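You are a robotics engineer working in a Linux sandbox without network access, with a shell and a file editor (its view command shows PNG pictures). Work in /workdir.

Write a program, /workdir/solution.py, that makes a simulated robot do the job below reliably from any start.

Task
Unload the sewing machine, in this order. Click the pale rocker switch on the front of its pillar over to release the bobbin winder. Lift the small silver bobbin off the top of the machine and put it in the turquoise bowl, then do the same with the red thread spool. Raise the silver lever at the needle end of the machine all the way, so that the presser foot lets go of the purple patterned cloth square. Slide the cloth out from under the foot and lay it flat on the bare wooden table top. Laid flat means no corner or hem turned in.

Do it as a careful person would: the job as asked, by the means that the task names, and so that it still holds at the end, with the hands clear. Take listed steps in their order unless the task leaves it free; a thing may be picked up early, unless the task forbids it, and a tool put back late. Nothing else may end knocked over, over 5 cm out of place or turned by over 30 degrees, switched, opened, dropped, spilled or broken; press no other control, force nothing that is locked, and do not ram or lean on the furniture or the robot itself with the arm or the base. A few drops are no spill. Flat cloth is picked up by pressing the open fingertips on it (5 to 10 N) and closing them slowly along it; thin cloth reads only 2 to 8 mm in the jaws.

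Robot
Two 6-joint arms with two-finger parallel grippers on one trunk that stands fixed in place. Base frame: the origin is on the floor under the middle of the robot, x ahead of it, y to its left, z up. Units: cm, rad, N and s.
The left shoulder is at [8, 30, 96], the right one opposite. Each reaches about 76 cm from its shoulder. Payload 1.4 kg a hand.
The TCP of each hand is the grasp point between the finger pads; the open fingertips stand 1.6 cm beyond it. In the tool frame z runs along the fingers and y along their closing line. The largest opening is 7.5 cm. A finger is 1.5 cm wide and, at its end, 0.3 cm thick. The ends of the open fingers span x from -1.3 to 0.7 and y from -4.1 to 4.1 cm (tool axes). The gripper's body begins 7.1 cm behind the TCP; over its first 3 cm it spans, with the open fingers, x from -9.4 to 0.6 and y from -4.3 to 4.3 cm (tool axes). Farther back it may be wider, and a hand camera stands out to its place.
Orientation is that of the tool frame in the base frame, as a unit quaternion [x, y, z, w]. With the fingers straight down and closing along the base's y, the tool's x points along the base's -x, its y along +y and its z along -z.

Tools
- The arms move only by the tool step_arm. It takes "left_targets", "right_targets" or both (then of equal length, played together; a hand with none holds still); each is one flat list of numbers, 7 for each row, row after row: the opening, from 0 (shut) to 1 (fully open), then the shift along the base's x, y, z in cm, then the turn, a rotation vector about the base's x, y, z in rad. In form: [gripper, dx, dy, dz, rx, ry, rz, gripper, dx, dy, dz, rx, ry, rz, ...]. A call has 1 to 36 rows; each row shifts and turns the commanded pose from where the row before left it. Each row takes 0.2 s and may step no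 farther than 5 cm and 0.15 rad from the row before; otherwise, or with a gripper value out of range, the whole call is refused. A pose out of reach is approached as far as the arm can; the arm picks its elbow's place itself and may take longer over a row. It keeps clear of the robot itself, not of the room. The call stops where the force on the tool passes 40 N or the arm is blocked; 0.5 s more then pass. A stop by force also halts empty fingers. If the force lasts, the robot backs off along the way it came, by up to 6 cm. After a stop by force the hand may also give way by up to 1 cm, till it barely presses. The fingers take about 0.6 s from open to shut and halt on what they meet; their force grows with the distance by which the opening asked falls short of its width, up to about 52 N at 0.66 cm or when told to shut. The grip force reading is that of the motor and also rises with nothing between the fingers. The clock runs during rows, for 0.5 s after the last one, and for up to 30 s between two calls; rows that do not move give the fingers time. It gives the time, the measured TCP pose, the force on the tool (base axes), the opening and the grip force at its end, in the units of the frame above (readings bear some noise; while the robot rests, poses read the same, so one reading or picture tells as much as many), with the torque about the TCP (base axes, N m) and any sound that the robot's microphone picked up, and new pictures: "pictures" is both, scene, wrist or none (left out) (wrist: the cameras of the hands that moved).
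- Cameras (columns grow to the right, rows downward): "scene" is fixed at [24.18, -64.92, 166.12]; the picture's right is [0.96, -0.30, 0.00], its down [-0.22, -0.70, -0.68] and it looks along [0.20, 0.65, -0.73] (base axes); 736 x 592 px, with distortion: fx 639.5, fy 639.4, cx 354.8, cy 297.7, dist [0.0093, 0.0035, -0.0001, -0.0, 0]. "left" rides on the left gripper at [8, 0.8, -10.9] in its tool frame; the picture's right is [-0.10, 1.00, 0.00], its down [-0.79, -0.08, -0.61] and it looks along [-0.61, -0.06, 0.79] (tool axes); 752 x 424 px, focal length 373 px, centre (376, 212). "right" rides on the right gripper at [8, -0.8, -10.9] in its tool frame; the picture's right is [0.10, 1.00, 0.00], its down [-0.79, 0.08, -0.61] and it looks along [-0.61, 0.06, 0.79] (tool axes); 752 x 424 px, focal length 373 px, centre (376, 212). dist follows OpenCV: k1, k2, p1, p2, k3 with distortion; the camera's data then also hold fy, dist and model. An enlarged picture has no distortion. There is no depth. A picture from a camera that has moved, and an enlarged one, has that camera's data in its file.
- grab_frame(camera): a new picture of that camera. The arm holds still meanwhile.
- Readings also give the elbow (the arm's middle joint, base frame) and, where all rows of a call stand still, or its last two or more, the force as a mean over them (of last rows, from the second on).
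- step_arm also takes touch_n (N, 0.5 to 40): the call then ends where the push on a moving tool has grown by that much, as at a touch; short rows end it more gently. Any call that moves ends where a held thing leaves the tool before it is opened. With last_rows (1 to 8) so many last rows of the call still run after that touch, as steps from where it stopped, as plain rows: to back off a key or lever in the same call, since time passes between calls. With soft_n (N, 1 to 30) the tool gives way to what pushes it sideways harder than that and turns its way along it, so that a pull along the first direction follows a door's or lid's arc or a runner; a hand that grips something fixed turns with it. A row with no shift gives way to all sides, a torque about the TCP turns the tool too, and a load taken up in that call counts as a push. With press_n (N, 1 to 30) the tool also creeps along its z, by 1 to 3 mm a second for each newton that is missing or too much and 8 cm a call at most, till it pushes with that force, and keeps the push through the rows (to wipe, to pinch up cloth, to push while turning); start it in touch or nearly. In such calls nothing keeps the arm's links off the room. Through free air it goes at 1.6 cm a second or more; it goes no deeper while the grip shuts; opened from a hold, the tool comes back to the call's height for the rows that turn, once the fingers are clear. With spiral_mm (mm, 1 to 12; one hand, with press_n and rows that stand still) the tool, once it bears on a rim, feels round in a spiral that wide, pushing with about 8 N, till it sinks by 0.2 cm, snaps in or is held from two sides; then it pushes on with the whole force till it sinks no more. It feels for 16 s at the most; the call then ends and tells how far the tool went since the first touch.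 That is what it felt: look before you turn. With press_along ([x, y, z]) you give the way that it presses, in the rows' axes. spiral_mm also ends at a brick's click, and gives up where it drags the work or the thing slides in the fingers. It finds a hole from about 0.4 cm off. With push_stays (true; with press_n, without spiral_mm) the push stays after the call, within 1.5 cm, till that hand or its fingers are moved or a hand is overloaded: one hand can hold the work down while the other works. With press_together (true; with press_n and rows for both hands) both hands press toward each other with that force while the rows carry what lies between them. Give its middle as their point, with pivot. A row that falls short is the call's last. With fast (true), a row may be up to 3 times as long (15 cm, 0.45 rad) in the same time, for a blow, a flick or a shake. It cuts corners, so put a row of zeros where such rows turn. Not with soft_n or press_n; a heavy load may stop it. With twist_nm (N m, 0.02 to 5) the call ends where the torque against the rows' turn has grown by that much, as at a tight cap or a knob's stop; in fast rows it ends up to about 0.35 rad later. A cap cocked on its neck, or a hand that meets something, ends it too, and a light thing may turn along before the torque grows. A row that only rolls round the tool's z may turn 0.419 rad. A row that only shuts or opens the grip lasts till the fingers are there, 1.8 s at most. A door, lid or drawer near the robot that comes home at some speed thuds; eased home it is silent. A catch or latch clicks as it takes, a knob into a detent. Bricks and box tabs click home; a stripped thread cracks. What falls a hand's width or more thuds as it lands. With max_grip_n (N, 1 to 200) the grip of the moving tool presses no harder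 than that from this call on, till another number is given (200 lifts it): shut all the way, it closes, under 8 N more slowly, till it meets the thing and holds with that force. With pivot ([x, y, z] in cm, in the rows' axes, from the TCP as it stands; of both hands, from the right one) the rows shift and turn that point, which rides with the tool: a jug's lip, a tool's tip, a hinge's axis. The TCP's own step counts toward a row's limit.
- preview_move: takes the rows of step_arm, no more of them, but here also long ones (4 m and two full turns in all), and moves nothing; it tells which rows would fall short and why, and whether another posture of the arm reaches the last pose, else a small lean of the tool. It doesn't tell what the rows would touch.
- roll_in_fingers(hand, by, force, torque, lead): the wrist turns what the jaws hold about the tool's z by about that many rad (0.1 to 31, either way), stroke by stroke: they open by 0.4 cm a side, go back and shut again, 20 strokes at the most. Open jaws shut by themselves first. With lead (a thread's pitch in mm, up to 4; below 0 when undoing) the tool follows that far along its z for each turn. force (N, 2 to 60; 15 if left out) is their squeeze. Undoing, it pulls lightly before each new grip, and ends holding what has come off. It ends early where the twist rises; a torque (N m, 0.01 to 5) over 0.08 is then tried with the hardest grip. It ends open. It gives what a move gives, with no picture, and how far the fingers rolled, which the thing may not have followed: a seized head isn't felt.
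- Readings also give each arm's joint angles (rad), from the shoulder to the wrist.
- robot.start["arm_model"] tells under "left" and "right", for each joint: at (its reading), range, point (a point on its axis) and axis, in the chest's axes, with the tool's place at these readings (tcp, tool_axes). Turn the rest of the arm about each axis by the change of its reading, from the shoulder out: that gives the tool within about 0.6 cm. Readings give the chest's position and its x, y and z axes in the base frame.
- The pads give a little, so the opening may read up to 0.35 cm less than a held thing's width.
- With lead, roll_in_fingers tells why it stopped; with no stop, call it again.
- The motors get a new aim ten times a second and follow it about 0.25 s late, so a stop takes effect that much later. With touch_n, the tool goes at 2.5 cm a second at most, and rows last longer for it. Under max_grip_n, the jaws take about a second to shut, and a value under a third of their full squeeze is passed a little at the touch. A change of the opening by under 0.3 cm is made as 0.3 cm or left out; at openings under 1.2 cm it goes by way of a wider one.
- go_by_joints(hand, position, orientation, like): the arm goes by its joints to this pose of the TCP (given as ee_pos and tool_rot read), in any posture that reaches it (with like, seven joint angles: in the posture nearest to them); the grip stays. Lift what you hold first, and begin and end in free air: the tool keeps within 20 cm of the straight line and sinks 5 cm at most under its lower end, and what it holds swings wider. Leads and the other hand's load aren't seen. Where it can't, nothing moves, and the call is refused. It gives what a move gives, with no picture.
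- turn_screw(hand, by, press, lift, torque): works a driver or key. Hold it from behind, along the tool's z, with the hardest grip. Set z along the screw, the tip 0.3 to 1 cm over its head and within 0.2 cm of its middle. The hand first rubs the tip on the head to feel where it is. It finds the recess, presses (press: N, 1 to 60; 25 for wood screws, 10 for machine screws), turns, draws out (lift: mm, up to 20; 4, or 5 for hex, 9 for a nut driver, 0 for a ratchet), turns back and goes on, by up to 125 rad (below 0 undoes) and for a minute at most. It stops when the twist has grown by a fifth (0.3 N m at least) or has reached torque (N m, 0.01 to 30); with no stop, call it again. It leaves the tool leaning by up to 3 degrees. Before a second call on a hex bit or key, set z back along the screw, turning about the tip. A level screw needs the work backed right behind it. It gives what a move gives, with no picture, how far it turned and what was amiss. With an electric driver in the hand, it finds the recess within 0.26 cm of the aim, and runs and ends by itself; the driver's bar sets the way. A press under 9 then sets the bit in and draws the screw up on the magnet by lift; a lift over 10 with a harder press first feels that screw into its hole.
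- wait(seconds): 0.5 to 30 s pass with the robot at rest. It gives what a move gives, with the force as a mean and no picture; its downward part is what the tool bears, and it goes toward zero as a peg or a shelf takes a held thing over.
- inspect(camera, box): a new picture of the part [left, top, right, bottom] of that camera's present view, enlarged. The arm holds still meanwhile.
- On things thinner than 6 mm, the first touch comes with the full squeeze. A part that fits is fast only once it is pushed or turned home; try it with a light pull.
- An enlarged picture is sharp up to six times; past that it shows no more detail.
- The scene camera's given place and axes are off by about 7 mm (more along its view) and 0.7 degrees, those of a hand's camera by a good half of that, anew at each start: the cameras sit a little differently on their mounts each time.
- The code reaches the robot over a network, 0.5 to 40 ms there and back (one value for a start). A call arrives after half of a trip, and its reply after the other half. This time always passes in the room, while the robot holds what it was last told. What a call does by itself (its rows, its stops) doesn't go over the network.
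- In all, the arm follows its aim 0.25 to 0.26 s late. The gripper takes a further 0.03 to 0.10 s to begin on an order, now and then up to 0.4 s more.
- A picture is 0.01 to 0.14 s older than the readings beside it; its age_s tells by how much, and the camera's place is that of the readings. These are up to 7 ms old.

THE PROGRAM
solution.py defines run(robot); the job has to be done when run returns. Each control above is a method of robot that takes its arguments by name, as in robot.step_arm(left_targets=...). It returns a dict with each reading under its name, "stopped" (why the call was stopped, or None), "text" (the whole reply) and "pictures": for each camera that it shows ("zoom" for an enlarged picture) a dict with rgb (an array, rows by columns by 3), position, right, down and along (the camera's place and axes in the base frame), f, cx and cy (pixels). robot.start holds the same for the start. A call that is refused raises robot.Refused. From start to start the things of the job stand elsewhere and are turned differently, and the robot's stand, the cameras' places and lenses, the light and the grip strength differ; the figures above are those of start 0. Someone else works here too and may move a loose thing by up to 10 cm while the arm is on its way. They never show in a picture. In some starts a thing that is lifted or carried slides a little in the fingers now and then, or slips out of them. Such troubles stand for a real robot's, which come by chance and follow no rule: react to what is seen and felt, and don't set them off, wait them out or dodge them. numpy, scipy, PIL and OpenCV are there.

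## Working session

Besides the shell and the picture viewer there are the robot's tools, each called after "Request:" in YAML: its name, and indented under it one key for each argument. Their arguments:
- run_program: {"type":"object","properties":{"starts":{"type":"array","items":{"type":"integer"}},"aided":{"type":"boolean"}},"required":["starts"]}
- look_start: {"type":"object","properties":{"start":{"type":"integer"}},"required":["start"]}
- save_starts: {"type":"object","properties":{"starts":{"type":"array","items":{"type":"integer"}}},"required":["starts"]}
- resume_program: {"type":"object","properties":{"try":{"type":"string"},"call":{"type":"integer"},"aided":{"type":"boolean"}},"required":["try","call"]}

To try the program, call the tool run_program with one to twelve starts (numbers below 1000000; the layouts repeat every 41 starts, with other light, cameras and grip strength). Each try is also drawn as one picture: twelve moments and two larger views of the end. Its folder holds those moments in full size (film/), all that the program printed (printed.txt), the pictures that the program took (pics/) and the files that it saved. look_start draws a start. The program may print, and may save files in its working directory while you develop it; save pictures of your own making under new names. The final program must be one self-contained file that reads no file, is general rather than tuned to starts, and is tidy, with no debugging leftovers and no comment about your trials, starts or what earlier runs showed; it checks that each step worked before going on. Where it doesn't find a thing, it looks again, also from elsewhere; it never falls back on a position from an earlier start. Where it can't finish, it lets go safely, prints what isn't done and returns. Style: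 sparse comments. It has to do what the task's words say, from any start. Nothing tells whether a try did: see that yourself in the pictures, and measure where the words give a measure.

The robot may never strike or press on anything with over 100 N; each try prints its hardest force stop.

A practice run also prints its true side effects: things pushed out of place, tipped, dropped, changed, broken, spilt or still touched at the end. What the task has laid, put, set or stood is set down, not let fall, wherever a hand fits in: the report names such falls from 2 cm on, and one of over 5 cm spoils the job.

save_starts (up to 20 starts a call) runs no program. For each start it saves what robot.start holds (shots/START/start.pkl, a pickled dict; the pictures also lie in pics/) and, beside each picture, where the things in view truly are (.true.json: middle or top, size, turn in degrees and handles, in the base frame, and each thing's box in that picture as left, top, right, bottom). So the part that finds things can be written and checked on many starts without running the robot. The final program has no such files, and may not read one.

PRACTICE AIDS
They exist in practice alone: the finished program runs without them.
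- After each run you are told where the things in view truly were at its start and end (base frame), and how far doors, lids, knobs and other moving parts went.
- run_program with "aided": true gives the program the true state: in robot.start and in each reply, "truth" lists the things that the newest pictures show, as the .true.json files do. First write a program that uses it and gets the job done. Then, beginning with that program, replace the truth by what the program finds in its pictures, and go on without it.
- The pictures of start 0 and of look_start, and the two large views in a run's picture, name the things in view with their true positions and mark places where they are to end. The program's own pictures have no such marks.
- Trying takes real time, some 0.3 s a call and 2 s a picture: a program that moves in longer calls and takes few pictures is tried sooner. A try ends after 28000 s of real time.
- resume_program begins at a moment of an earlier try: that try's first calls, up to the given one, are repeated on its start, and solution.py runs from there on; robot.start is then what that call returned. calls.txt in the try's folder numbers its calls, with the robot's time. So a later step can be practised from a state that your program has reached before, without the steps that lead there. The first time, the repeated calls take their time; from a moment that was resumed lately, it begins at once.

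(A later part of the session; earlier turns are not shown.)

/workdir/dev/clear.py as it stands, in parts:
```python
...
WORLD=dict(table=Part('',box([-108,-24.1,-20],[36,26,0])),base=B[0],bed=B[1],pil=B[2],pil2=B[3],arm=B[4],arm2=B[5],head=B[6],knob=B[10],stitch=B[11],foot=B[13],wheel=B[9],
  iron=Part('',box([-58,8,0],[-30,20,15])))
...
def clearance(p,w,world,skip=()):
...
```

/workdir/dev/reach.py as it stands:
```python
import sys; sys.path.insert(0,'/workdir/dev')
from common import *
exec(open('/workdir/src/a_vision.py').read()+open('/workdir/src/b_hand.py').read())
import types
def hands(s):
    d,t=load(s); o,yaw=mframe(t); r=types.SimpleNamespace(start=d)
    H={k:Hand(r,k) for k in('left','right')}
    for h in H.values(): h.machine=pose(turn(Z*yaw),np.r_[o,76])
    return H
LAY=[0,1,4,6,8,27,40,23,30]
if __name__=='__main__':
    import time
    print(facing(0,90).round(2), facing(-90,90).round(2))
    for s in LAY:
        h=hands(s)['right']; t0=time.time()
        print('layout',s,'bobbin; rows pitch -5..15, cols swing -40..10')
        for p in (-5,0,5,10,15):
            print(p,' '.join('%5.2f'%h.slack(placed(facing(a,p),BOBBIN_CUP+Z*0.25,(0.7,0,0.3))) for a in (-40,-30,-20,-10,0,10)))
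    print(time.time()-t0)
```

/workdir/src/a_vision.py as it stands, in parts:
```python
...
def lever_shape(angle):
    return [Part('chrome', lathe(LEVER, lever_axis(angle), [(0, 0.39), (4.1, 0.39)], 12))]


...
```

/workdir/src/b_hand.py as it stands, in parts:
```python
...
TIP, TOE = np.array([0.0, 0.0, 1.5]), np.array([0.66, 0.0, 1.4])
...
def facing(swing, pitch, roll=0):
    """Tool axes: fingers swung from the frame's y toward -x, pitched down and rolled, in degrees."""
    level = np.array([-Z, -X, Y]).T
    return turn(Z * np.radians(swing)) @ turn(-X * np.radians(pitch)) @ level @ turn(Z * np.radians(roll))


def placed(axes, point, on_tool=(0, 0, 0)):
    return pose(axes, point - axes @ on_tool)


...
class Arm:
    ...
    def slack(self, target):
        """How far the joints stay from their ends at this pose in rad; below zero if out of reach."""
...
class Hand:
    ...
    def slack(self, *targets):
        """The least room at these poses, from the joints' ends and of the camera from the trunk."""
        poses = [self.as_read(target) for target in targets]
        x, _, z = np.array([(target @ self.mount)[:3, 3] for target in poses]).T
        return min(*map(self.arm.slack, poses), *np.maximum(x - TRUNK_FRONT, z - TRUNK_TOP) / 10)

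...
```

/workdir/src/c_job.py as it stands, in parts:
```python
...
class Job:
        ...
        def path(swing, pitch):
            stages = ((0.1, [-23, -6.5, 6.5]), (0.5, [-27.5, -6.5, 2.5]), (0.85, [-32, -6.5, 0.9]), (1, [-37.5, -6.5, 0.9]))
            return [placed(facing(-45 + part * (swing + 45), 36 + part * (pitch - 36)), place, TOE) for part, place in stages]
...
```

```bash
cd /workdir && for s in 0 4 23; do echo == $s; grep -av "  err " runs/028_start$s/dev.txt | sed -n '/STATE lever/,$p' | cut -c1-200; done
```

```text
== 0
=== STATE lever gripped time 88.8 2.8
t92.5 r 13 d [-1.07  0.27  0.73] 49  -> [-19.97   0.94  15.65] pitch 3 w 0.98 g 32.4 F [ 0.65  4.96 -0.6 ] 
   angle 4.220857549110607 M [-0.03 -0.09  0.1 ]
t94.2 r 6 d [-0.01  0.12  0.36] 5  -> [-19.99   0.93  15.84] pitch 3 w 0.98 g 32.0 F [2.15 4.05 1.2 ] 
   angle 0.723297324173394 M [-0.31 -0.09  0.1 ]
t95.9 r 6 d [0.06 0.08 0.39] 5  -> [-19.97   0.91  15.98] pitch 3 w 0.98 g 32.7 F [0.25 3.54 2.3 ] 
   angle -1.985906548507792 M [-0.21 -0.29  0.01]
t97.6 r 6 d [0.05 0.05 0.3 ] 4  -> [-19.97   0.91  15.99] pitch 3 w 0.99 g 33.1 F [2.75 0.95 3.6 ] 
   angle -3.5542052259961805 M [-0.17 -0.62  0.16]
t98.9 r 3 d [0. 0. 0.] 0  -> [-19.77   0.81  16.15] pitch 3 w 3.01 g 0.2 F [0.35 0.22 2.4 ] 
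t100.6 r 6 d [-5.22 -0.33  1.2 ] 10  -> [-23.23  -3.19  16.08] pitch 3 w 3.01 g 0.1 F [ 0.25  3.54 -2.1 ] 
  look v40 q 0.79 moved [0.19 0.19 0.1 ] drift [-0.16  0.94  0.85] skew [-1.7  -0.82 -0.21] at [-23.04  -3.    16.18]
  TRUTH presser foot lever [-18.53   1.13  16.  ] {'now': 0.0} 
  TRUTH presser foot [-13.01   0.57   8.9 ] {'now': 0.0} 
t108.5 r 36 d [-21.65 -60.26  12.03] 93  -> [  4.76 -60.56  28.94] pitch 69 w 3.01 g 0.0 F [-3.97  0.81 -5.  ] 
t109.4 r 2 d [0. 0. 0.] 0  -> [  4.76 -60.57  28.94] pitch 69 w 3.01 g 0.2 F [-3.27  1.24 -1.9 ] 
=== STATE lever time 109.4 2.8
t110.5 l 3 d [0. 0. 0.] 0  -> [-54.63  -2.19  29.83] pitch 71 w 7.5 g 0.1 F [ 0.07 -0.07 -0.7 ] 
t112.0 l 3 d [0. 0. 0.] 0  -> [-54.63  -2.19  29.83] pitch 71 w 2.54 g 0.0 F [0.2  1.06 0.7 ] 
  mount v43 q 0.69 [ 0.33 -0.02  0.05] [0.06 0.02 0.03]
t115.2 l 13 d [ 11.95 -29.05  -7.69] 24  -> [-26.03 -13.82  22.28] pitch 50 w 4.03 g 0.0 F [-3.97  0.67 -1.7 ] 
  look v44 q 0.88 moved [-0.01  2.28 -0.71] drift [-0.01  2.28 -0.71] skew [-1.59  1.14  2.34] at [-26.05 -11.54  21.57]
  corner [-19.39  -8.37   5.92] middle [-14.17  -3.42   6.18]
  end (-45, 65) 0.3087450400202453
t117.3 l 7 d [  8.3   -2.29 -10.45] 14  -> [-18.    -7.68  11.7 ] pitch 36 w 4.03 g 0.0 F [-0.55 -1.28  2.  ] 
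  look v46 q 0.79 moved [ 0.16 -0.24 -0.18] drift [ 0.15  2.03 -0.89] skew [-1.05  1.56  2.69] at [-17.83  -7.93  11.52]
t119.0 l 5 d [ 2.09  0.05 -2.52] 1  -> [-16.92  -6.26   8.55] pitch 35 w 4.03 g 0.0 F [-3.32 -0.53  1.9 ] 
  look v47 q 0.77 moved [ 0.16  0.09 -0.08] drift [ 0.31  2.13 -0.97] skew [-0.91  1.32  2.88] at [-16.76  -6.17   8.47]
t120.2 l 3 d [-0.79 -0.1  -1.43] 1  -> [-16.72  -6.56   7.52] pitch 36 w 4.03 g 0.0 F [ 1.92 -0.9   1.9 ] 
t121.9 l 6 d [-2.63  1.66 -3.93] 9  -> [-16.95  -6.64   7.01] pitch 36 w 4.03 g 0.1 F [-0.43  0.28  7.7 ] 
t127.2 l 14 d [0. 0. 0.] 0 {'max_grip_n': 200} -> [-16.95  -6.64   7.01] pitch 36 w 0.42 g 34.3 F [-0.21 -0.36  7.8 ] 
t128.9 l 6 d [ 2.67 -1.69  3.89] 9  -> [-16.81  -6.45   7.35] pitch 36 w 0.42 g 34.1 F [-3.25 -0.18  2.  ] 
=== STATE pinched time 109.4 128.9
  TRUTH unsewn pot holder [-12.66  -2.05   5.9 ] {'lies_open': 0.88, 'top_z': 83.0} [[-19.4, -7.1, 7.0], [-8.2, -8.5, 5.8], [-6.0, 4.0, 5.8], [-18.7, 2.8, 5.8]]
t131.3 l 9 d [-4.79  4.37  1.27] 3  -> [-23.47  -6.92   7.65] pitch 39 w 0.42 g 34.3 F [ 4.25 -0.66 -2.5 ] 
t133.4 l 8 d [-3.24  3.43 -4.49] 12  -> [-27.7   -6.79   4.11] pitch 51 w 0.42 g 33.6 F [0.14 0.28 1.9 ] 
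t135.3 l 7 d [-2.84  3.18 -0.97] 10  -> [-31.75  -6.63   2.6 ] pitch 60 w 0.42 g 33.7 F [ 3.4  -0.53  0.5 ] 
t137.4 l 8 d [-3.99  4.11 -0.18] 5  -> [-37.28  -6.51   2.55] pitch 65 w 0.42 g 33.7 F [3.11 0.03 0.5 ] 
  TRUTH unsewn pot holder [-33.16  -3.61   0.6 ] {'lies_open': 0.89, 'top_z': 79.8} [[-40.0, -7.4, 3.8], [-30.3, -11.0, 0.3], [-25.2, 0.7, 0.3], [-37.8, 2.5, 0.3]]
t138.8 l 3 d [0. 0. 0.] 0  -> [-37.81  -6.67   2.39] pitch 66 w 4.5 g 0.1 F [ 1.78 -0.76 -0.9 ] 
t141.1 l 9 d [ 4.09 -3.17 15.47] 25  -> [-33.01  -5.99  17.82] pitch 85 w 4.5 g 0.0 F [-4.3  -1.53 -2.8 ] 
  look v50 q 0.87 moved [0.17 0.04 0.25] drift [ 0.48  2.17 -0.72] skew [-1.26  1.21  1.46] at [-32.84  -5.94  18.07]
  TRUTH unsewn pot holder [-33.23  -3.68   0.4 ] {'lies_open': 1.0, 'top_z': 77.1} [[-41.3, -8.2, 1.1], [-29.5, -11.2, 0.3], [-25.2, 0.7, 0.3], [-37.5, 3.5, 0.3]]
== 4
=== STATE lever gripped time 97.1 2.6
t100.8 r 13 d [-0.84  0.2   0.71] 48  -> [-20.13   0.76  15.6 ] pitch 3 w 0.95 g 36.3 F [0.72 2.68 2.  ] 
   angle 4.783263220233058 M [-0.33 -0.14  0.09]
t102.6 r 6 d [-0.09  0.09  0.19] 4  -> [-20.15   0.77  15.77] pitch 3 w 0.95 g 36.3 F [0.51 1.91 2.7 ] 
   angle 1.8999359016599981 M [-0.32 -0.1   0.14]
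t104.3 r 6 d [0.02 0.04 0.22] 4  -> [-20.12   0.79  15.9 ] pitch 3 w 0.95 g 36.7 F [0.58 2.97 2.2 ] 
   angle -0.5176123769545671 M [-0.29 -0.36  0.03]
t106.0 r 6 d [0.03 0.04 0.21] 3  -> [-20.14   0.78  15.92] pitch 3 w 0.99 g 37.4 F [0.02 3.11 2.8 ] 
   angle -1.2922241171345545 M [-0.17 -0.76  0.04]
t107.3 r 3 d [0. 0. 0.] 0  -> [-20.12   0.71  15.97] pitch 3 w 2.96 g 0.0 F [0.29 0.85 2.3 ] 
t109.1 r 6 d [-4.97 -0.44  1.88] 8  -> [-23.32  -3.26  16.77] pitch 2 w 2.96 g 0.1 F [ 0.16  3.39 -2.  ] 
  look v38 q 0.90 moved [ 0.16  0.   -0.08] drift [-1.37 -0.97  0.55] skew [-1.66  0.39  0.64] at [-23.15  -3.25  16.69]
  TRUTH presser foot lever [-18.46   1.2   16.  ] {'now': 0.0} 
  TRUTH presser foot [-13.01   0.57   8.9 ] {'now': 0.0} 
t117.0 r 36 d [-13.91 -59.99  11.75] 91  -> [  9.08 -55.61  28.73] pitch 70 w 2.96 g 0.0 F [-4.94  2.29 -5.6 ] 
t117.9 r 2 d [0. 0. 0.] 0  -> [  9.09 -55.62  28.74] pitch 70 w 2.96 g 0.1 F [-2.75  0.94 -2.6 ] 
=== STATE lever time 117.9 2.6
t119.1 l 3 d [0. 0. 0.] 0  -> [-48.02   5.7   29.88] pitch 70 w 7.49 g 0.1 F [ 1.13 -0.01  0.  ] 
t120.4 l 3 d [0. 0. 0.] 0  -> [-47.99   5.69  29.88] pitch 70 w 2.51 g 0.0 F [1.42 0.13 0.9 ] 
  mount v41 q 0.74 [ 0.33 -0.02 -0.26] [ 0.02  0.03 -0.05]
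t123.7 l 13 d [  1.83 -29.86  -7.67] 22  -> [-25.88 -14.02  22.05] pitch 50 w 4.03 g 0.1 F [-3.25  1.29 -1.9 ] 
  look v42 q 0.88 moved [-1.2   0.38 -0.53] drift [-1.2   0.38 -0.53] skew [-2.62 -0.39  3.26] at [-27.08 -13.64  21.52]
  corner [-19.3   -8.39   5.97] middle [-13.87  -3.35   6.19]
  end (-30, 85) 0.15623089520299552
t125.7 l 7 d [ 10.65  -1.5  -10.23] 14  -> [-17.92  -7.47  11.89] pitch 36 w 4.03 g 0.0 F [-0.   -0.28  1.7 ] 
  look v44 q 0.88 moved [ 0.01 -0.25 -0.23] drift [-1.19  0.13 -0.76] skew [-2.41 -0.03  3.81] at [-17.91  -7.72  11.66]
t127.4 l 5 d [ 1.63  0.21 -3.1 ] 0  -> [-17.02  -6.21   8.66] pitch 36 w 4.03 g 0.0 F [-0.29 -1.27  1.3 ] 
t128.5 l 3 d [-0.08 -0.26  0.1 ] 1  -> [-16.87  -6.43   8.65] pitch 36 w 4.03 g 0.1 F [ 0.99 -0.15  2.  ] 
  look v45 q 0.83 moved [-0.02 -0.   -0.03] drift [-1.21  0.13 -0.79] skew [-2.41  0.13  3.77] at [-16.89  -6.43   8.62]
t129.8 l 3 d [-0.03 -0.   -1.14] 1  -> [-16.95  -6.5    7.52] pitch 36 w 4.03 g 0.0 F [-0.21  0.21  2.1 ] 
t131.5 l 6 d [-2.3   1.73 -3.23] 8  -> [-17.34  -6.64   6.92] pitch 37 w 4.03 g 0.0 F [-1.77  0.08  6.7 ] 
t139.9 l 14 d [0. 0. 0.] 0 {'max_grip_n': 200} -> [-17.24  -6.52   6.96] pitch 37 w 0.0 g 5.2 F [-1.76  0.79  6.  ] 
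t141.6 l 6 d [ 2.35 -1.77  3.18] 8  -> [-16.86  -6.41   7.4 ] pitch 36 w 0.0 g 5.2 F [-1.28 -0.42  0.  ] 
=== STATE pinched time 117.9 141.6
  TRUTH unsewn pot holder [-12.59  -1.56   5.8 ] {'lies_open': 1.0, 'top_z': 82.5} [[-19.4, -7.7, 6.5], [-7.3, -8.3, 5.8], [-5.7, 4.3, 5.8], [-18.5, 4.6, 5.8]]
FAILED Unfinished('the cloth could not be pinched')
  TRUTH bobbin [  9.4  -18.74   1.4 ] {'tilt': 90} 
  TRUTH red thread spool [  7.99 -20.15   2.9 ] {'tilt': 50} 
  TRUTH turquoise bowl [  8.41 -20.44   2.5 ] {'tilt': 0} 
== 23
=== STATE lever gripped time 88.8 2.8
t91.9 r 13 d [-0.06  1.02  1.16] 49  -> [-20.1    0.81  15.56] pitch 0 w 0.99 g 33.5 F [-0.21  1.7   3.2 ] 
   angle 4.430826934508738 M [-0.22 -0.18 -0.06]
t93.6 r 6 d [0.11 0.01 0.52] 5  -> [-20.05   0.85  15.87] pitch 0 w 0.99 g 33.7 F [-0.71  0.59  1.8 ] 
   angle 0.08596481554603971 M [-0.17 -0.1  -0.01]
t95.3 r 6 d [0.06 0.04 0.49] 6  -> [-20.07   0.83  15.91] pitch 0 w 0.99 g 34.0 F [ 1.61 -0.69  4.4 ] 
   angle -1.4370479056036434 M [-0.15 -0.66  0.  ]
t97.1 r 6 d [0.01 0.   0.14] 2  -> [-20.08   0.84  15.91] pitch 0 w 1.02 g 36.2 F [ 2.01 -1.58  3.4 ] 
   angle -2.806017908514907 M [-0.14 -0.72  0.11]
t98.4 r 3 d [0. 0. 0.] 0  -> [-20.08   0.85  16.33] pitch 0 w 3.01 g 0.0 F [ 0.1 -0.4  1.7] 
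t100.1 r 6 d [-4.21  2.97  0.92] 9  -> [-22.73  -3.25  15.39] pitch 1 w 3.01 g 0.1 F [-1.93  3.58 -3.4 ] 
  look v37 q 0.85 moved [ 0.41  0.27 -0.05] drift [ 1.66 -1.57  0.02] skew [-0.92 -1.26  0.2 ] at [-22.32  -2.99  15.34]
  TRUTH presser foot lever [-18.5   1.2  16. ] {'now': 0.0} 
  TRUTH presser foot [-13.    0.6   8.9] {'now': 0.0} 
t108.1 r 36 d [-33.03 -50.91  12.03] 105  -> [ 28.84 -35.77  28.14] pitch 67 w 3.01 g 0.1 F [-2.78 -2.32 -3.7 ] 
t109.2 r 3 d [-1.33 -2.68  0.19] 2  -> [ 31.54 -37.2   28.4 ] pitch 69 w 3.01 g 0.1 F [-3.29 -1.43 -3.3 ] 
=== STATE lever time 109.2 2.8
t110.3 l 3 d [0. 0. 0.] 0  -> [-54.28 -35.49  29.85] pitch 70 w 7.49 g 0.1 F [0.29 0.6  0.1 ] 
t111.8 l 3 d [0. 0. 0.] 0  -> [-54.24 -35.54  29.84] pitch 70 w 2.5 g 0.2 F [-0.61  0.59  0.5 ] 
  mount v40 q 0.29 [ 0.27 -0.03  0.07] [ 0.04  0.05 -0.03]
t115.5 l 15 d [ 21.65 -28.69  -7.74] 59  -> [-25.99 -13.93  22.21] pitch 49 w 4.0 g 0.1 F [-2.87 -3.32 -0.9 ] 
  look v41 q 0.89 moved [ 0.69 -2.04  0.94] drift [ 0.69 -2.04  0.94] skew [-0.2  -1.62  2.94] at [-25.3  -15.97  23.15]
  corner [-17.39  -8.55   6.2 ] middle [-13.38  -2.98   6.2 ]
  end (-45, 65) 0.3466763676596075
t117.8 l 8 d [  8.31  -9.32 -11.5 ] 13  -> [-15.89  -7.29  11.87] pitch 36 w 4.0 g 0.2 F [-2.86 -4.32  0.  ] 
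  look v43 q 0.74 moved [-0.04 -0.33 -0.33] drift [ 0.65 -2.37  0.61] skew [-0.17 -1.74  3.07] at [-15.93  -7.62  11.54]
t119.4 l 5 d [ 1.24 -1.07 -3.24] 1  -> [-15.13  -6.49   8.52] pitch 36 w 4.0 g 0.0 F [-6.61 -9.96  2.2 ] 
  look v44 q 0.74 moved [-0.05  0.07 -0.07] drift [ 0.6  -2.3   0.54] skew [-0.03 -1.96  3.19] at [-15.18  -6.42   8.45]
t120.7 l 3 d [-0.26 -0.1  -1.13] 1  -> [-15.16  -6.41   8.37] pitch 36 w 4.0 g 0.0 F [ -8.29 -13.37   4.2 ] 
t122.4 l 6 d [-2.96  2.03 -5.29] 10  -> [-15.42  -6.63   7.02] pitch 37 w 4.0 g 0.1 F [-6.52 -8.96 10.5 ] 
t126.5 l 14 d [0. 0. 0.] 0 {'max_grip_n': 200} -> [-15.34  -6.38   7.27] pitch 36 w 1.09 g 1.1 F [-2.79 -0.82  0.6 ] stopped in row 9 (left hand): the held thing left the tool; the commanded pose is n
t128.3 l 6 d [ 3.04 -2.07  5.25] 10  -> [-15.27  -6.52   7.46] pitch 37 w 0.67 g 27.8 F [-15.2  -23.33  -1.8 ] 
=== STATE pinched time 109.2 128.3
  TRUTH unsewn pot holder [-12.3  -2.1   6. ] {'lies_open': 0.91, 'top_z': 83.8} [[-18.3, -9.0, 6.5], [-7.9, -8.3, 5.8], [-5.7, 4.2, 5.8], [-18.4, 2.9, 5.8]]
t131.1 l 11 d [0.06 8.57 2.29] 1  -> [-21.7   -3.72  13.57] pitch 28 w 0.48 g 17.3 F [ 2.75  5.72 -1.1 ] 
t134.4 l 14 d [-2.66  6.   -8.76] 21  -> [-27.56  -6.36   6.34] pitch 48 w 0.48 g 17.2 F [-1.45 -5.31  1.4 ] 
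t136.5 l 8 d [-0.17  4.7  -3.95] 13  -> [-31.8   -6.08   3.12] pitch 59 w 0.48 g 17.2 F [ 0.44 -4.2   1.8 ] 
t138.7 l 8 d [-0.21  5.65 -0.47] 5  -> [-37.15  -5.66   3.04] pitch 63 w 0.48 g 17.4 F [ 0.42 -2.3   3.  ] 
  TRUTH unsewn pot holder [-33.   -2.2   1.2] {'lies_open': 0.53, 'top_z': 80.3} [[-39.7, -7.4, 3.3], [-30.3, -6.9, 1.0], [-28.2, 4.6, 2.2], [-35.3, 2.4, 0.4]]
t140.2 l 3 d [0. 0. 0.] 0  -> [-37.66  -5.96   2.83] pitch 65 w 4.48 g 0.0 F [-0.67 -3.31  2.7 ] 
t142.6 l 9 d [-2.65 -4.12 13.66] 17  -> [-34.39  -9.41  14.02] pitch 74 w 4.48 g 0.2 F [ 0.57  3.11 -0.7 ] 
t143.9 l 4 d [-0.83 -0.02  2.07] 0  -> [-34.23 -10.18  16.29] pitch 74 w 4.48 g 0.0 F [ 0.38  2.6  -1.  ] 
t145.3 l 4 d [ 0.73  0.12 -1.25] 0  -> [-34.21  -9.51  15.92] pitch 73 w 4.48 g 0.0 F [-1.1  -0.31  0.6 ] 
t146.8 l 5 d [-0.48  0.03 -0.72] 2  -> [-34.31  -9.97  15.32] pitch 75 w 4.48 g 0.0 F [-0.41  0.6   0.2 ] 
t148.1 l 4 d [ 0.18 -0.07  0.84] 1  -> [-34.23  -9.79  16.02] pitch 73 w 4.48 g 0.0 F [2.03 7.62 1.2 ] 
t149.7 l 5 d [-0.17 -0.07 -0.73] 1  -> [-34.15  -9.86  15.83] pitch 74 w 4.48 g 0.0 F [-0.08 -1.9   0.5 ] 
t151.0 l 4 d [ 0.04  0.23 -0.39] 1  -> [-34.34  -9.9   14.98] pitch 75 w 4.48 g 0.1 F [-0.19 -1.4   0.6 ] 
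  look v47 q 0.96 moved [0.61 0.36 0.34] drift [ 1.21 -1.94  0.88] skew [ 0.07 -2.16  2.77] at [-33.73  -9.54  15.32]
  TRUTH unsewn pot holder [-32.1  -3.2   0.9] {'lies_open': 0.79, 'top_z': 78.8} [[-39.1, -9.6, 0.9], [-27.7, -8.3, 1.1], [-28.0, 3.8, 0.4], [-35.3, 2.4, 0.4]]
```

View /workdir/runs/028_start23/film.png

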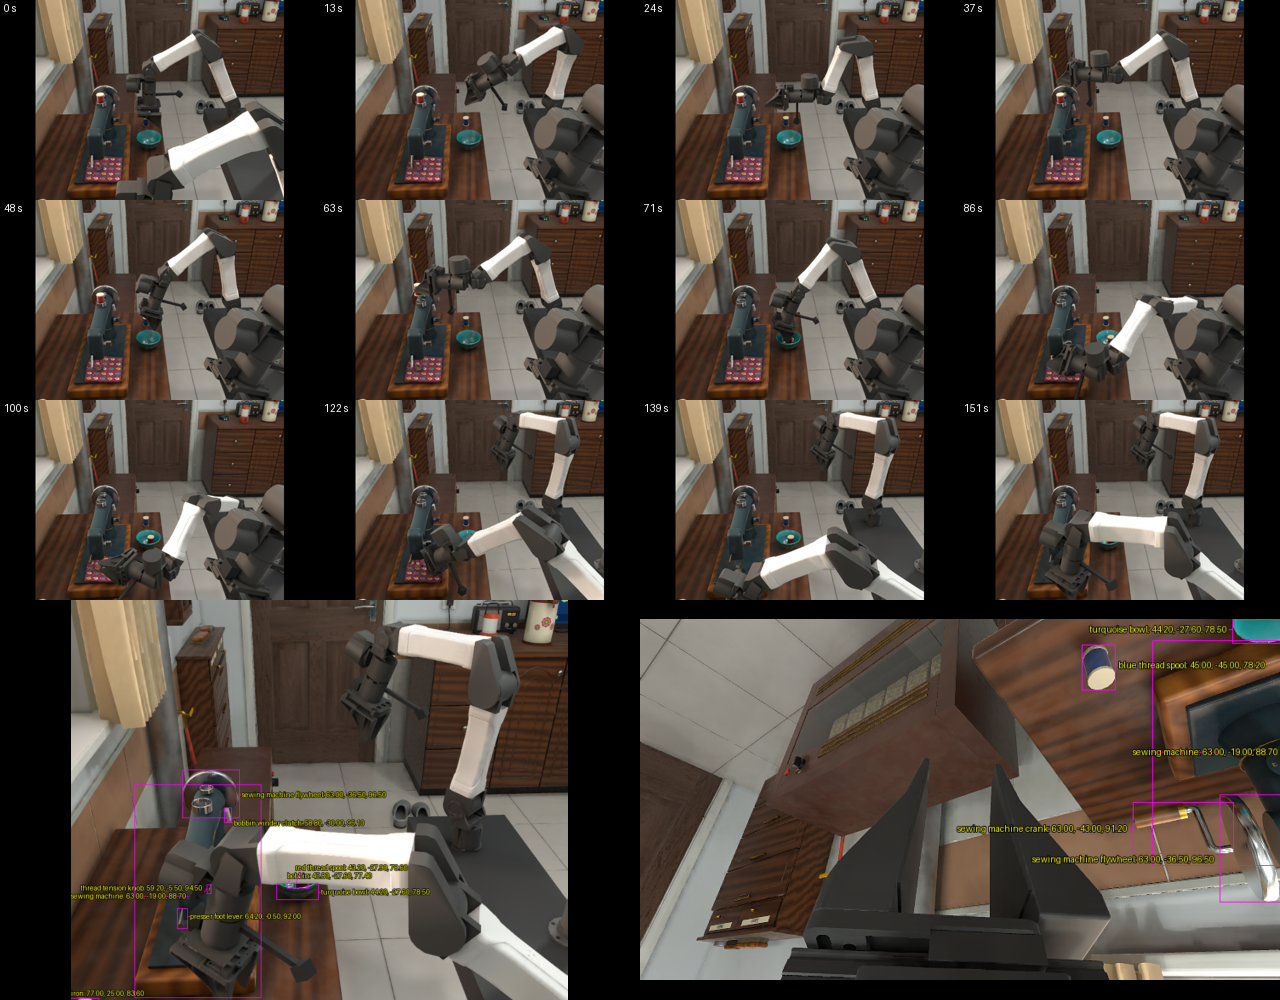

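```bash
cd /workdir && python3 - <<'E'
import cv2,numpy as np
f=[('028_start0',45),('028_start4',43),('028_start23',42),('028_start0',47),('028_start4',45),('028_start23',44),('028_start0',50),('028_start23',40),('028_start23',47)]
ims=[cv2.resize(cv2.imread(f'runs/{r}/v{n:03d}.jpg'),None,fx=.7,fy=.7,interpolation=cv2.INTER_AREA) for r,n in f]
cv2.imwrite('view/a.png',np.concatenate([np.concatenate(ims[i:i+3],1) for i in (0,3,6)]))
E
```

```text
(no output)
```

View /workdir/view/a.png

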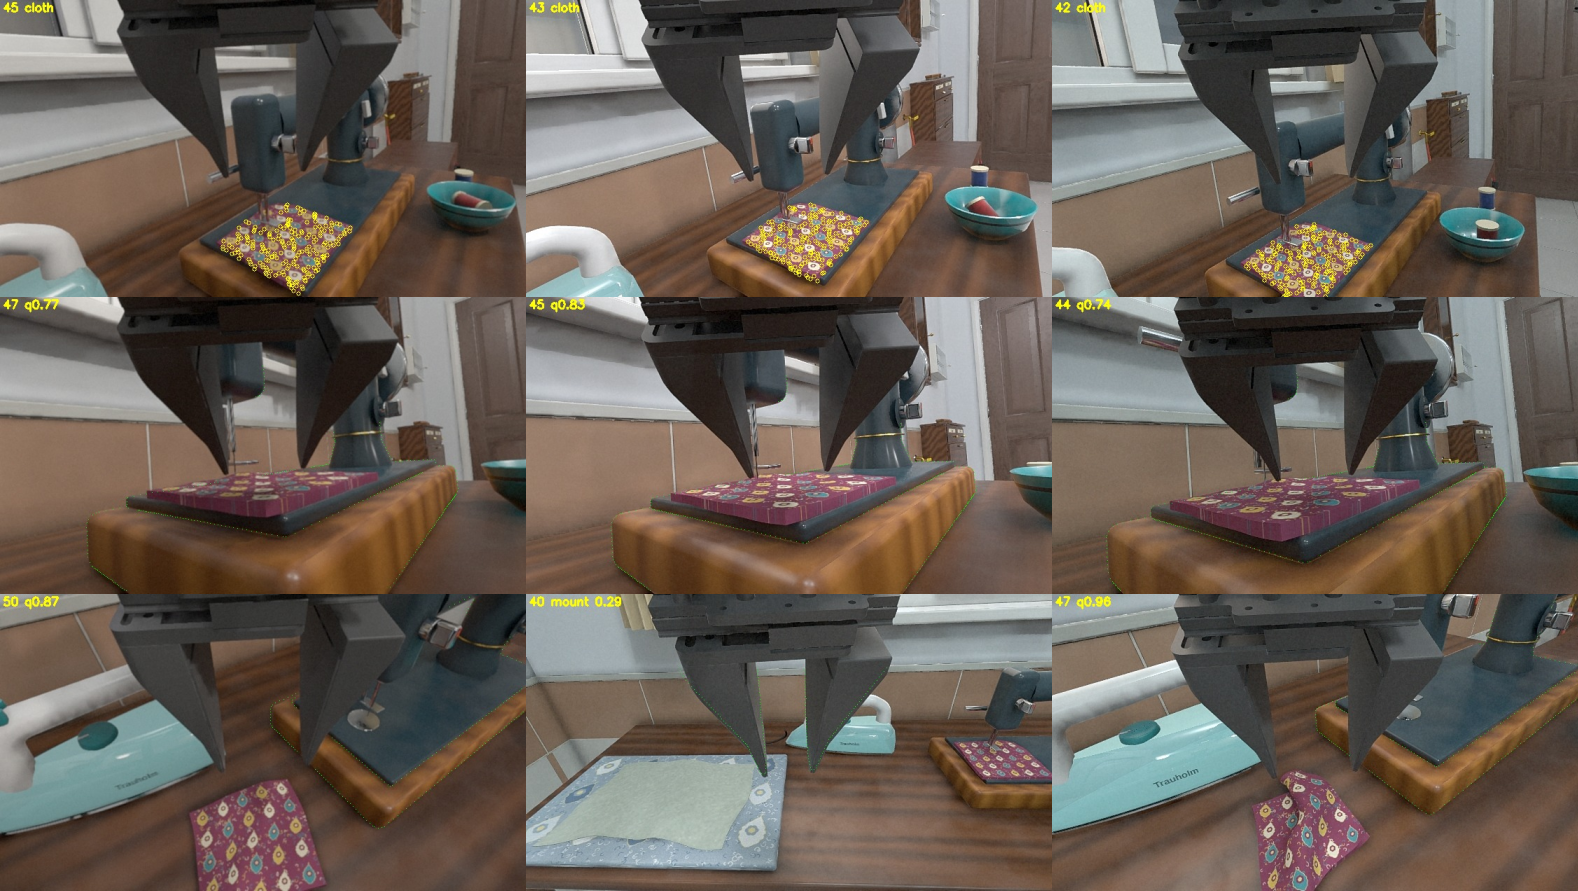

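```bash
cd /workdir && grep -a "mount v" runs/0*/dev.txt | cut -c1-110; cat > dev/t10.py <<'E'
import sys; sys.path.insert(0,'/workdir/dev')
from clear import *
np.set_printoptions(precision=2,suppress=True,linewidth=200)
W={k:v for k,v in WORLD.items() if k not in('bed',)}
W['lever']=lever_shape(0)[0]
for spot in ((-16.2,-5.6),(-15.6,-5.3),(-15.2,-5.0),(-15.6,-4.6)):
  for sw in (-35,-45,-55):
    print(spot,sw,[ (p,min(clearance(placed(facing(sw,p),spot+(6.1,),TOE),w,W,skip=[('finger','base')]) for w in (4,2,0.4))) for p in (20,25,30,36)])
H={s:hands(s)['left'] for s in LAY}
for p in (20,25,30):
  for sw in (-35,-45,-55): print(p,sw,[round(h.slack(placed(facing(sw,p),(-15.4,-5.1,6.2),TOE)),2) for h in H.values()])
E
python3 dev/t10.py
```

```text
runs/008_start0/dev.txt:  mount v3 q 0.58 [-0.33  0.41 -0.28] [-0.19 -0.07 -0.02]
runs/009_start0/dev.txt:  mount v3 q 0.59 [-0.33  0.41 -0.28] [-0.19 -0.07 -0.02]
runs/010_start0/dev.txt:  mount v3 q 0.58 [-0.33  0.41 -0.28] [-0.19 -0.07 -0.02]
runs/010_start4/dev.txt:  mount v3 q 0.58 [-0.02 -0.1   0.05] [0.06 0.01 0.01]
runs/011_start1/dev.txt:  mount v3 q 0.57 [ 0.04  0.28 -0.16] [-0.08 -0.04 -0.06]
runs/012_start1/dev.txt:  mount v3 q 0.55 [ 0.04  0.28 -0.16] [-0.08 -0.03 -0.05]
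runs/013_start0/dev.txt:  mount v3 q 0.62 [-0.33  0.42 -0.3 ] [-0.16 -0.07 -0.03]
runs/014_start0/dev.txt:  mount v3 q 0.63 [-0.33  0.42 -0.3 ] [-0.16 -0.07 -0.03]
runs/015_start0/dev.txt:  mount v3 q 0.62 [-0.33  0.42 -0.31] [-0.16 -0.07 -0.02]
runs/016_start4/dev.txt:  mount v3 q 0.58 [-0.03 -0.1   0.06] [0.07 0.   0.02]
runs/017_start0/dev.txt:  mount v3 q 0.62 [-0.33  0.42 -0.3 ] [-0.16 -0.07 -0.03]
runs/017_start4/dev.txt:  mount v3 q 0.58 [-0.03 -0.1   0.06] [0.06 0.   0.02]
runs/019_start0/dev.txt:  mount v3 q 0.61 [-0.33  0.42 -0.31] [-0.16 -0.07 -0.02]
runs/028_start0/dev.txt:  mount v3 q 0.60 [-0.33  0.42 -0.28] [-0.18 -0.07 -0.01]
runs/028_start0/dev.txt:  mount v43 q 0.69 [ 0.33 -0.02  0.05] [0.06 0.02 0.03]
runs/028_start23/dev.txt:  mount v3 q 0.65 [ 0.05 -0.12 -0.33] [ 0.04 -0.01 -0.07]
runs/028_start23/dev.txt:  mount v40 q 0.29 [ 0.27 -0.03  0.07] [ 0.04  0.05 -0.03]
runs/028_start4/dev.txt:  mount v3 q 0.57 [-0.01 -0.1   0.04] [0.05 0.   0.01]
runs/028_start4/dev.txt:  mount v41 q 0.74 [ 0.33 -0.02 -0.26] [ 0.02  0.03 -0.05]
(-16.2, -5.6) -35 [(20, (1.38, 'camera-table')), (25, (1.69, 'finger-knob')), (30, (1.21, 'finger-knob')), (36, (0.4, 'finger-knob'))]
(-16.2, -5.6) -45 [(20, (1.38, 'camera-table')), (25, (1.81, 'finger-knob')), (30, (1.29, 'finger-knob')), (36, (0.55, 'finger-knob'))]
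(-16.2, -5.6) -55 [(20, (1.38, 'camera-table')), (25, (1.92, 'finger-knob')), (30, (1.34, 'finger-knob')), (36, (0.59, 'finger-knob'))]
(-15.6, -5.3) -35 [(20, (1.38, 'camera-table')), (25, (1.39, 'finger-knob')), (30, (0.75, 'finger-knob')), (36, (-0.07, 'finger-knob'))]
(-15.6, -5.3) -45 [(20, (1.38, 'camera-table')), (25, (1.37, 'finger-knob')), (30, (0.8, 'finger-knob')), (36, (0.02, 'finger-knob'))]
(-15.6, -5.3) -55 [(20, (1.38, 'camera-table')), (25, (1.55, 'finger-knob')), (30, (0.91, 'finger-knob')), (36, (0.13, 'finger-knob'))]
(-15.2, -5.0) -35 [(20, (1.38, 'camera-table')), (25, (1.1, 'finger-knob')), (30, (0.45, 'finger-knob')), (36, (-0.41, 'finger-knob'))]
(-15.2, -5.0) -45 [(20, (1.38, 'camera-table')), (25, (1.09, 'finger-knob')), (30, (0.48, 'finger-knob')), (36, (-0.24, 'finger-knob'))]
(-15.2, -5.0) -55 [(20, (1.38, 'camera-table')), (25, (1.25, 'finger-knob')), (30, (0.56, 'finger-knob')), (36, (-0.24, 'finger-knob'))]
(-15.6, -4.6) -35 [(20, (1.38, 'camera-table')), (25, (0.94, 'finger-knob')), (30, (0.36, 'finger-knob')), (36, (-0.46, 'finger-knob'))]
(-15.6, -4.6) -45 [(20, (1.38, 'camera-table')), (25, (1.06, 'finger-knob')), (30, (0.45, 'finger-knob')), (36, (-0.28, 'finger-knob'))]
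(-15.6, -4.6) -55 [(20, (1.38, 'camera-table')), (25, (1.32, 'finger-knob')), (30, (0.66, 'finger-knob')), (36, (-0.06, 'finger-knob'))]
20 -35 [np.float64(0.66), np.float64(0.45), np.float64(0.55), np.float64(0.77), np.float64(0.62), np.float64(0.57), np.float64(0.58), np.float64(0.6), np.float64(0.42)]
20 -45 [np.float64(0.74), np.float64(0.52), np.float64(0.73), np.float64(0.65), np.float64(0.52), np.float64(0.63), np.float64(0.63), np.float64(0.59), np.float64(0.44)]
20 -55 [np.float64(0.69), np.float64(0.56), np.float64(0.61), np.float64(0.56), np.float64(0.44), np.float64(0.67), np.float64(0.66), np.float64(0.57), np.float64(0.44)]
25 -35 [np.float64(0.67), np.float64(0.42), np.float64(0.62), np.float64(0.76), np.float64(0.67), np.float64(0.54), np.float64(0.55), np.float64(0.57), np.float64(0.37)]
25 -45 [np.float64(0.71), np.float64(0.49), np.float64(0.78), np.float64(0.8), np.float64(0.57), np.float64(0.6), np.float64(0.6), np.float64(0.56), np.float64(0.4)]
25 -55 [np.float64(0.75), np.float64(0.53), np.float64(0.71), np.float64(0.75), np.float64(0.5), np.float64(0.65), np.float64(0.63), np.float64(0.54), np.float64(0.4)]
30 -35 [np.float64(0.64), np.float64(0.38), np.float64(0.69), np.float64(0.74), np.float64(0.73), np.float64(0.51), np.float64(0.52), np.float64(0.54), np.float64(0.32)]
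30 -45 [np.float64(0.69), np.float64(0.45), np.float64(0.78), np.float64(0.77), np.float64(0.63), np.float64(0.57), np.float64(0.57), np.float64(0.53), np.float64(0.35)]
30 -55 [np.float64(0.72), np.float64(0.49), np.float64(0.77), np.float64(0.79), np.float64(0.57), np.float64(0.62), np.float64(0.6), np.float64(0.5), np.float64(0.35)]
```

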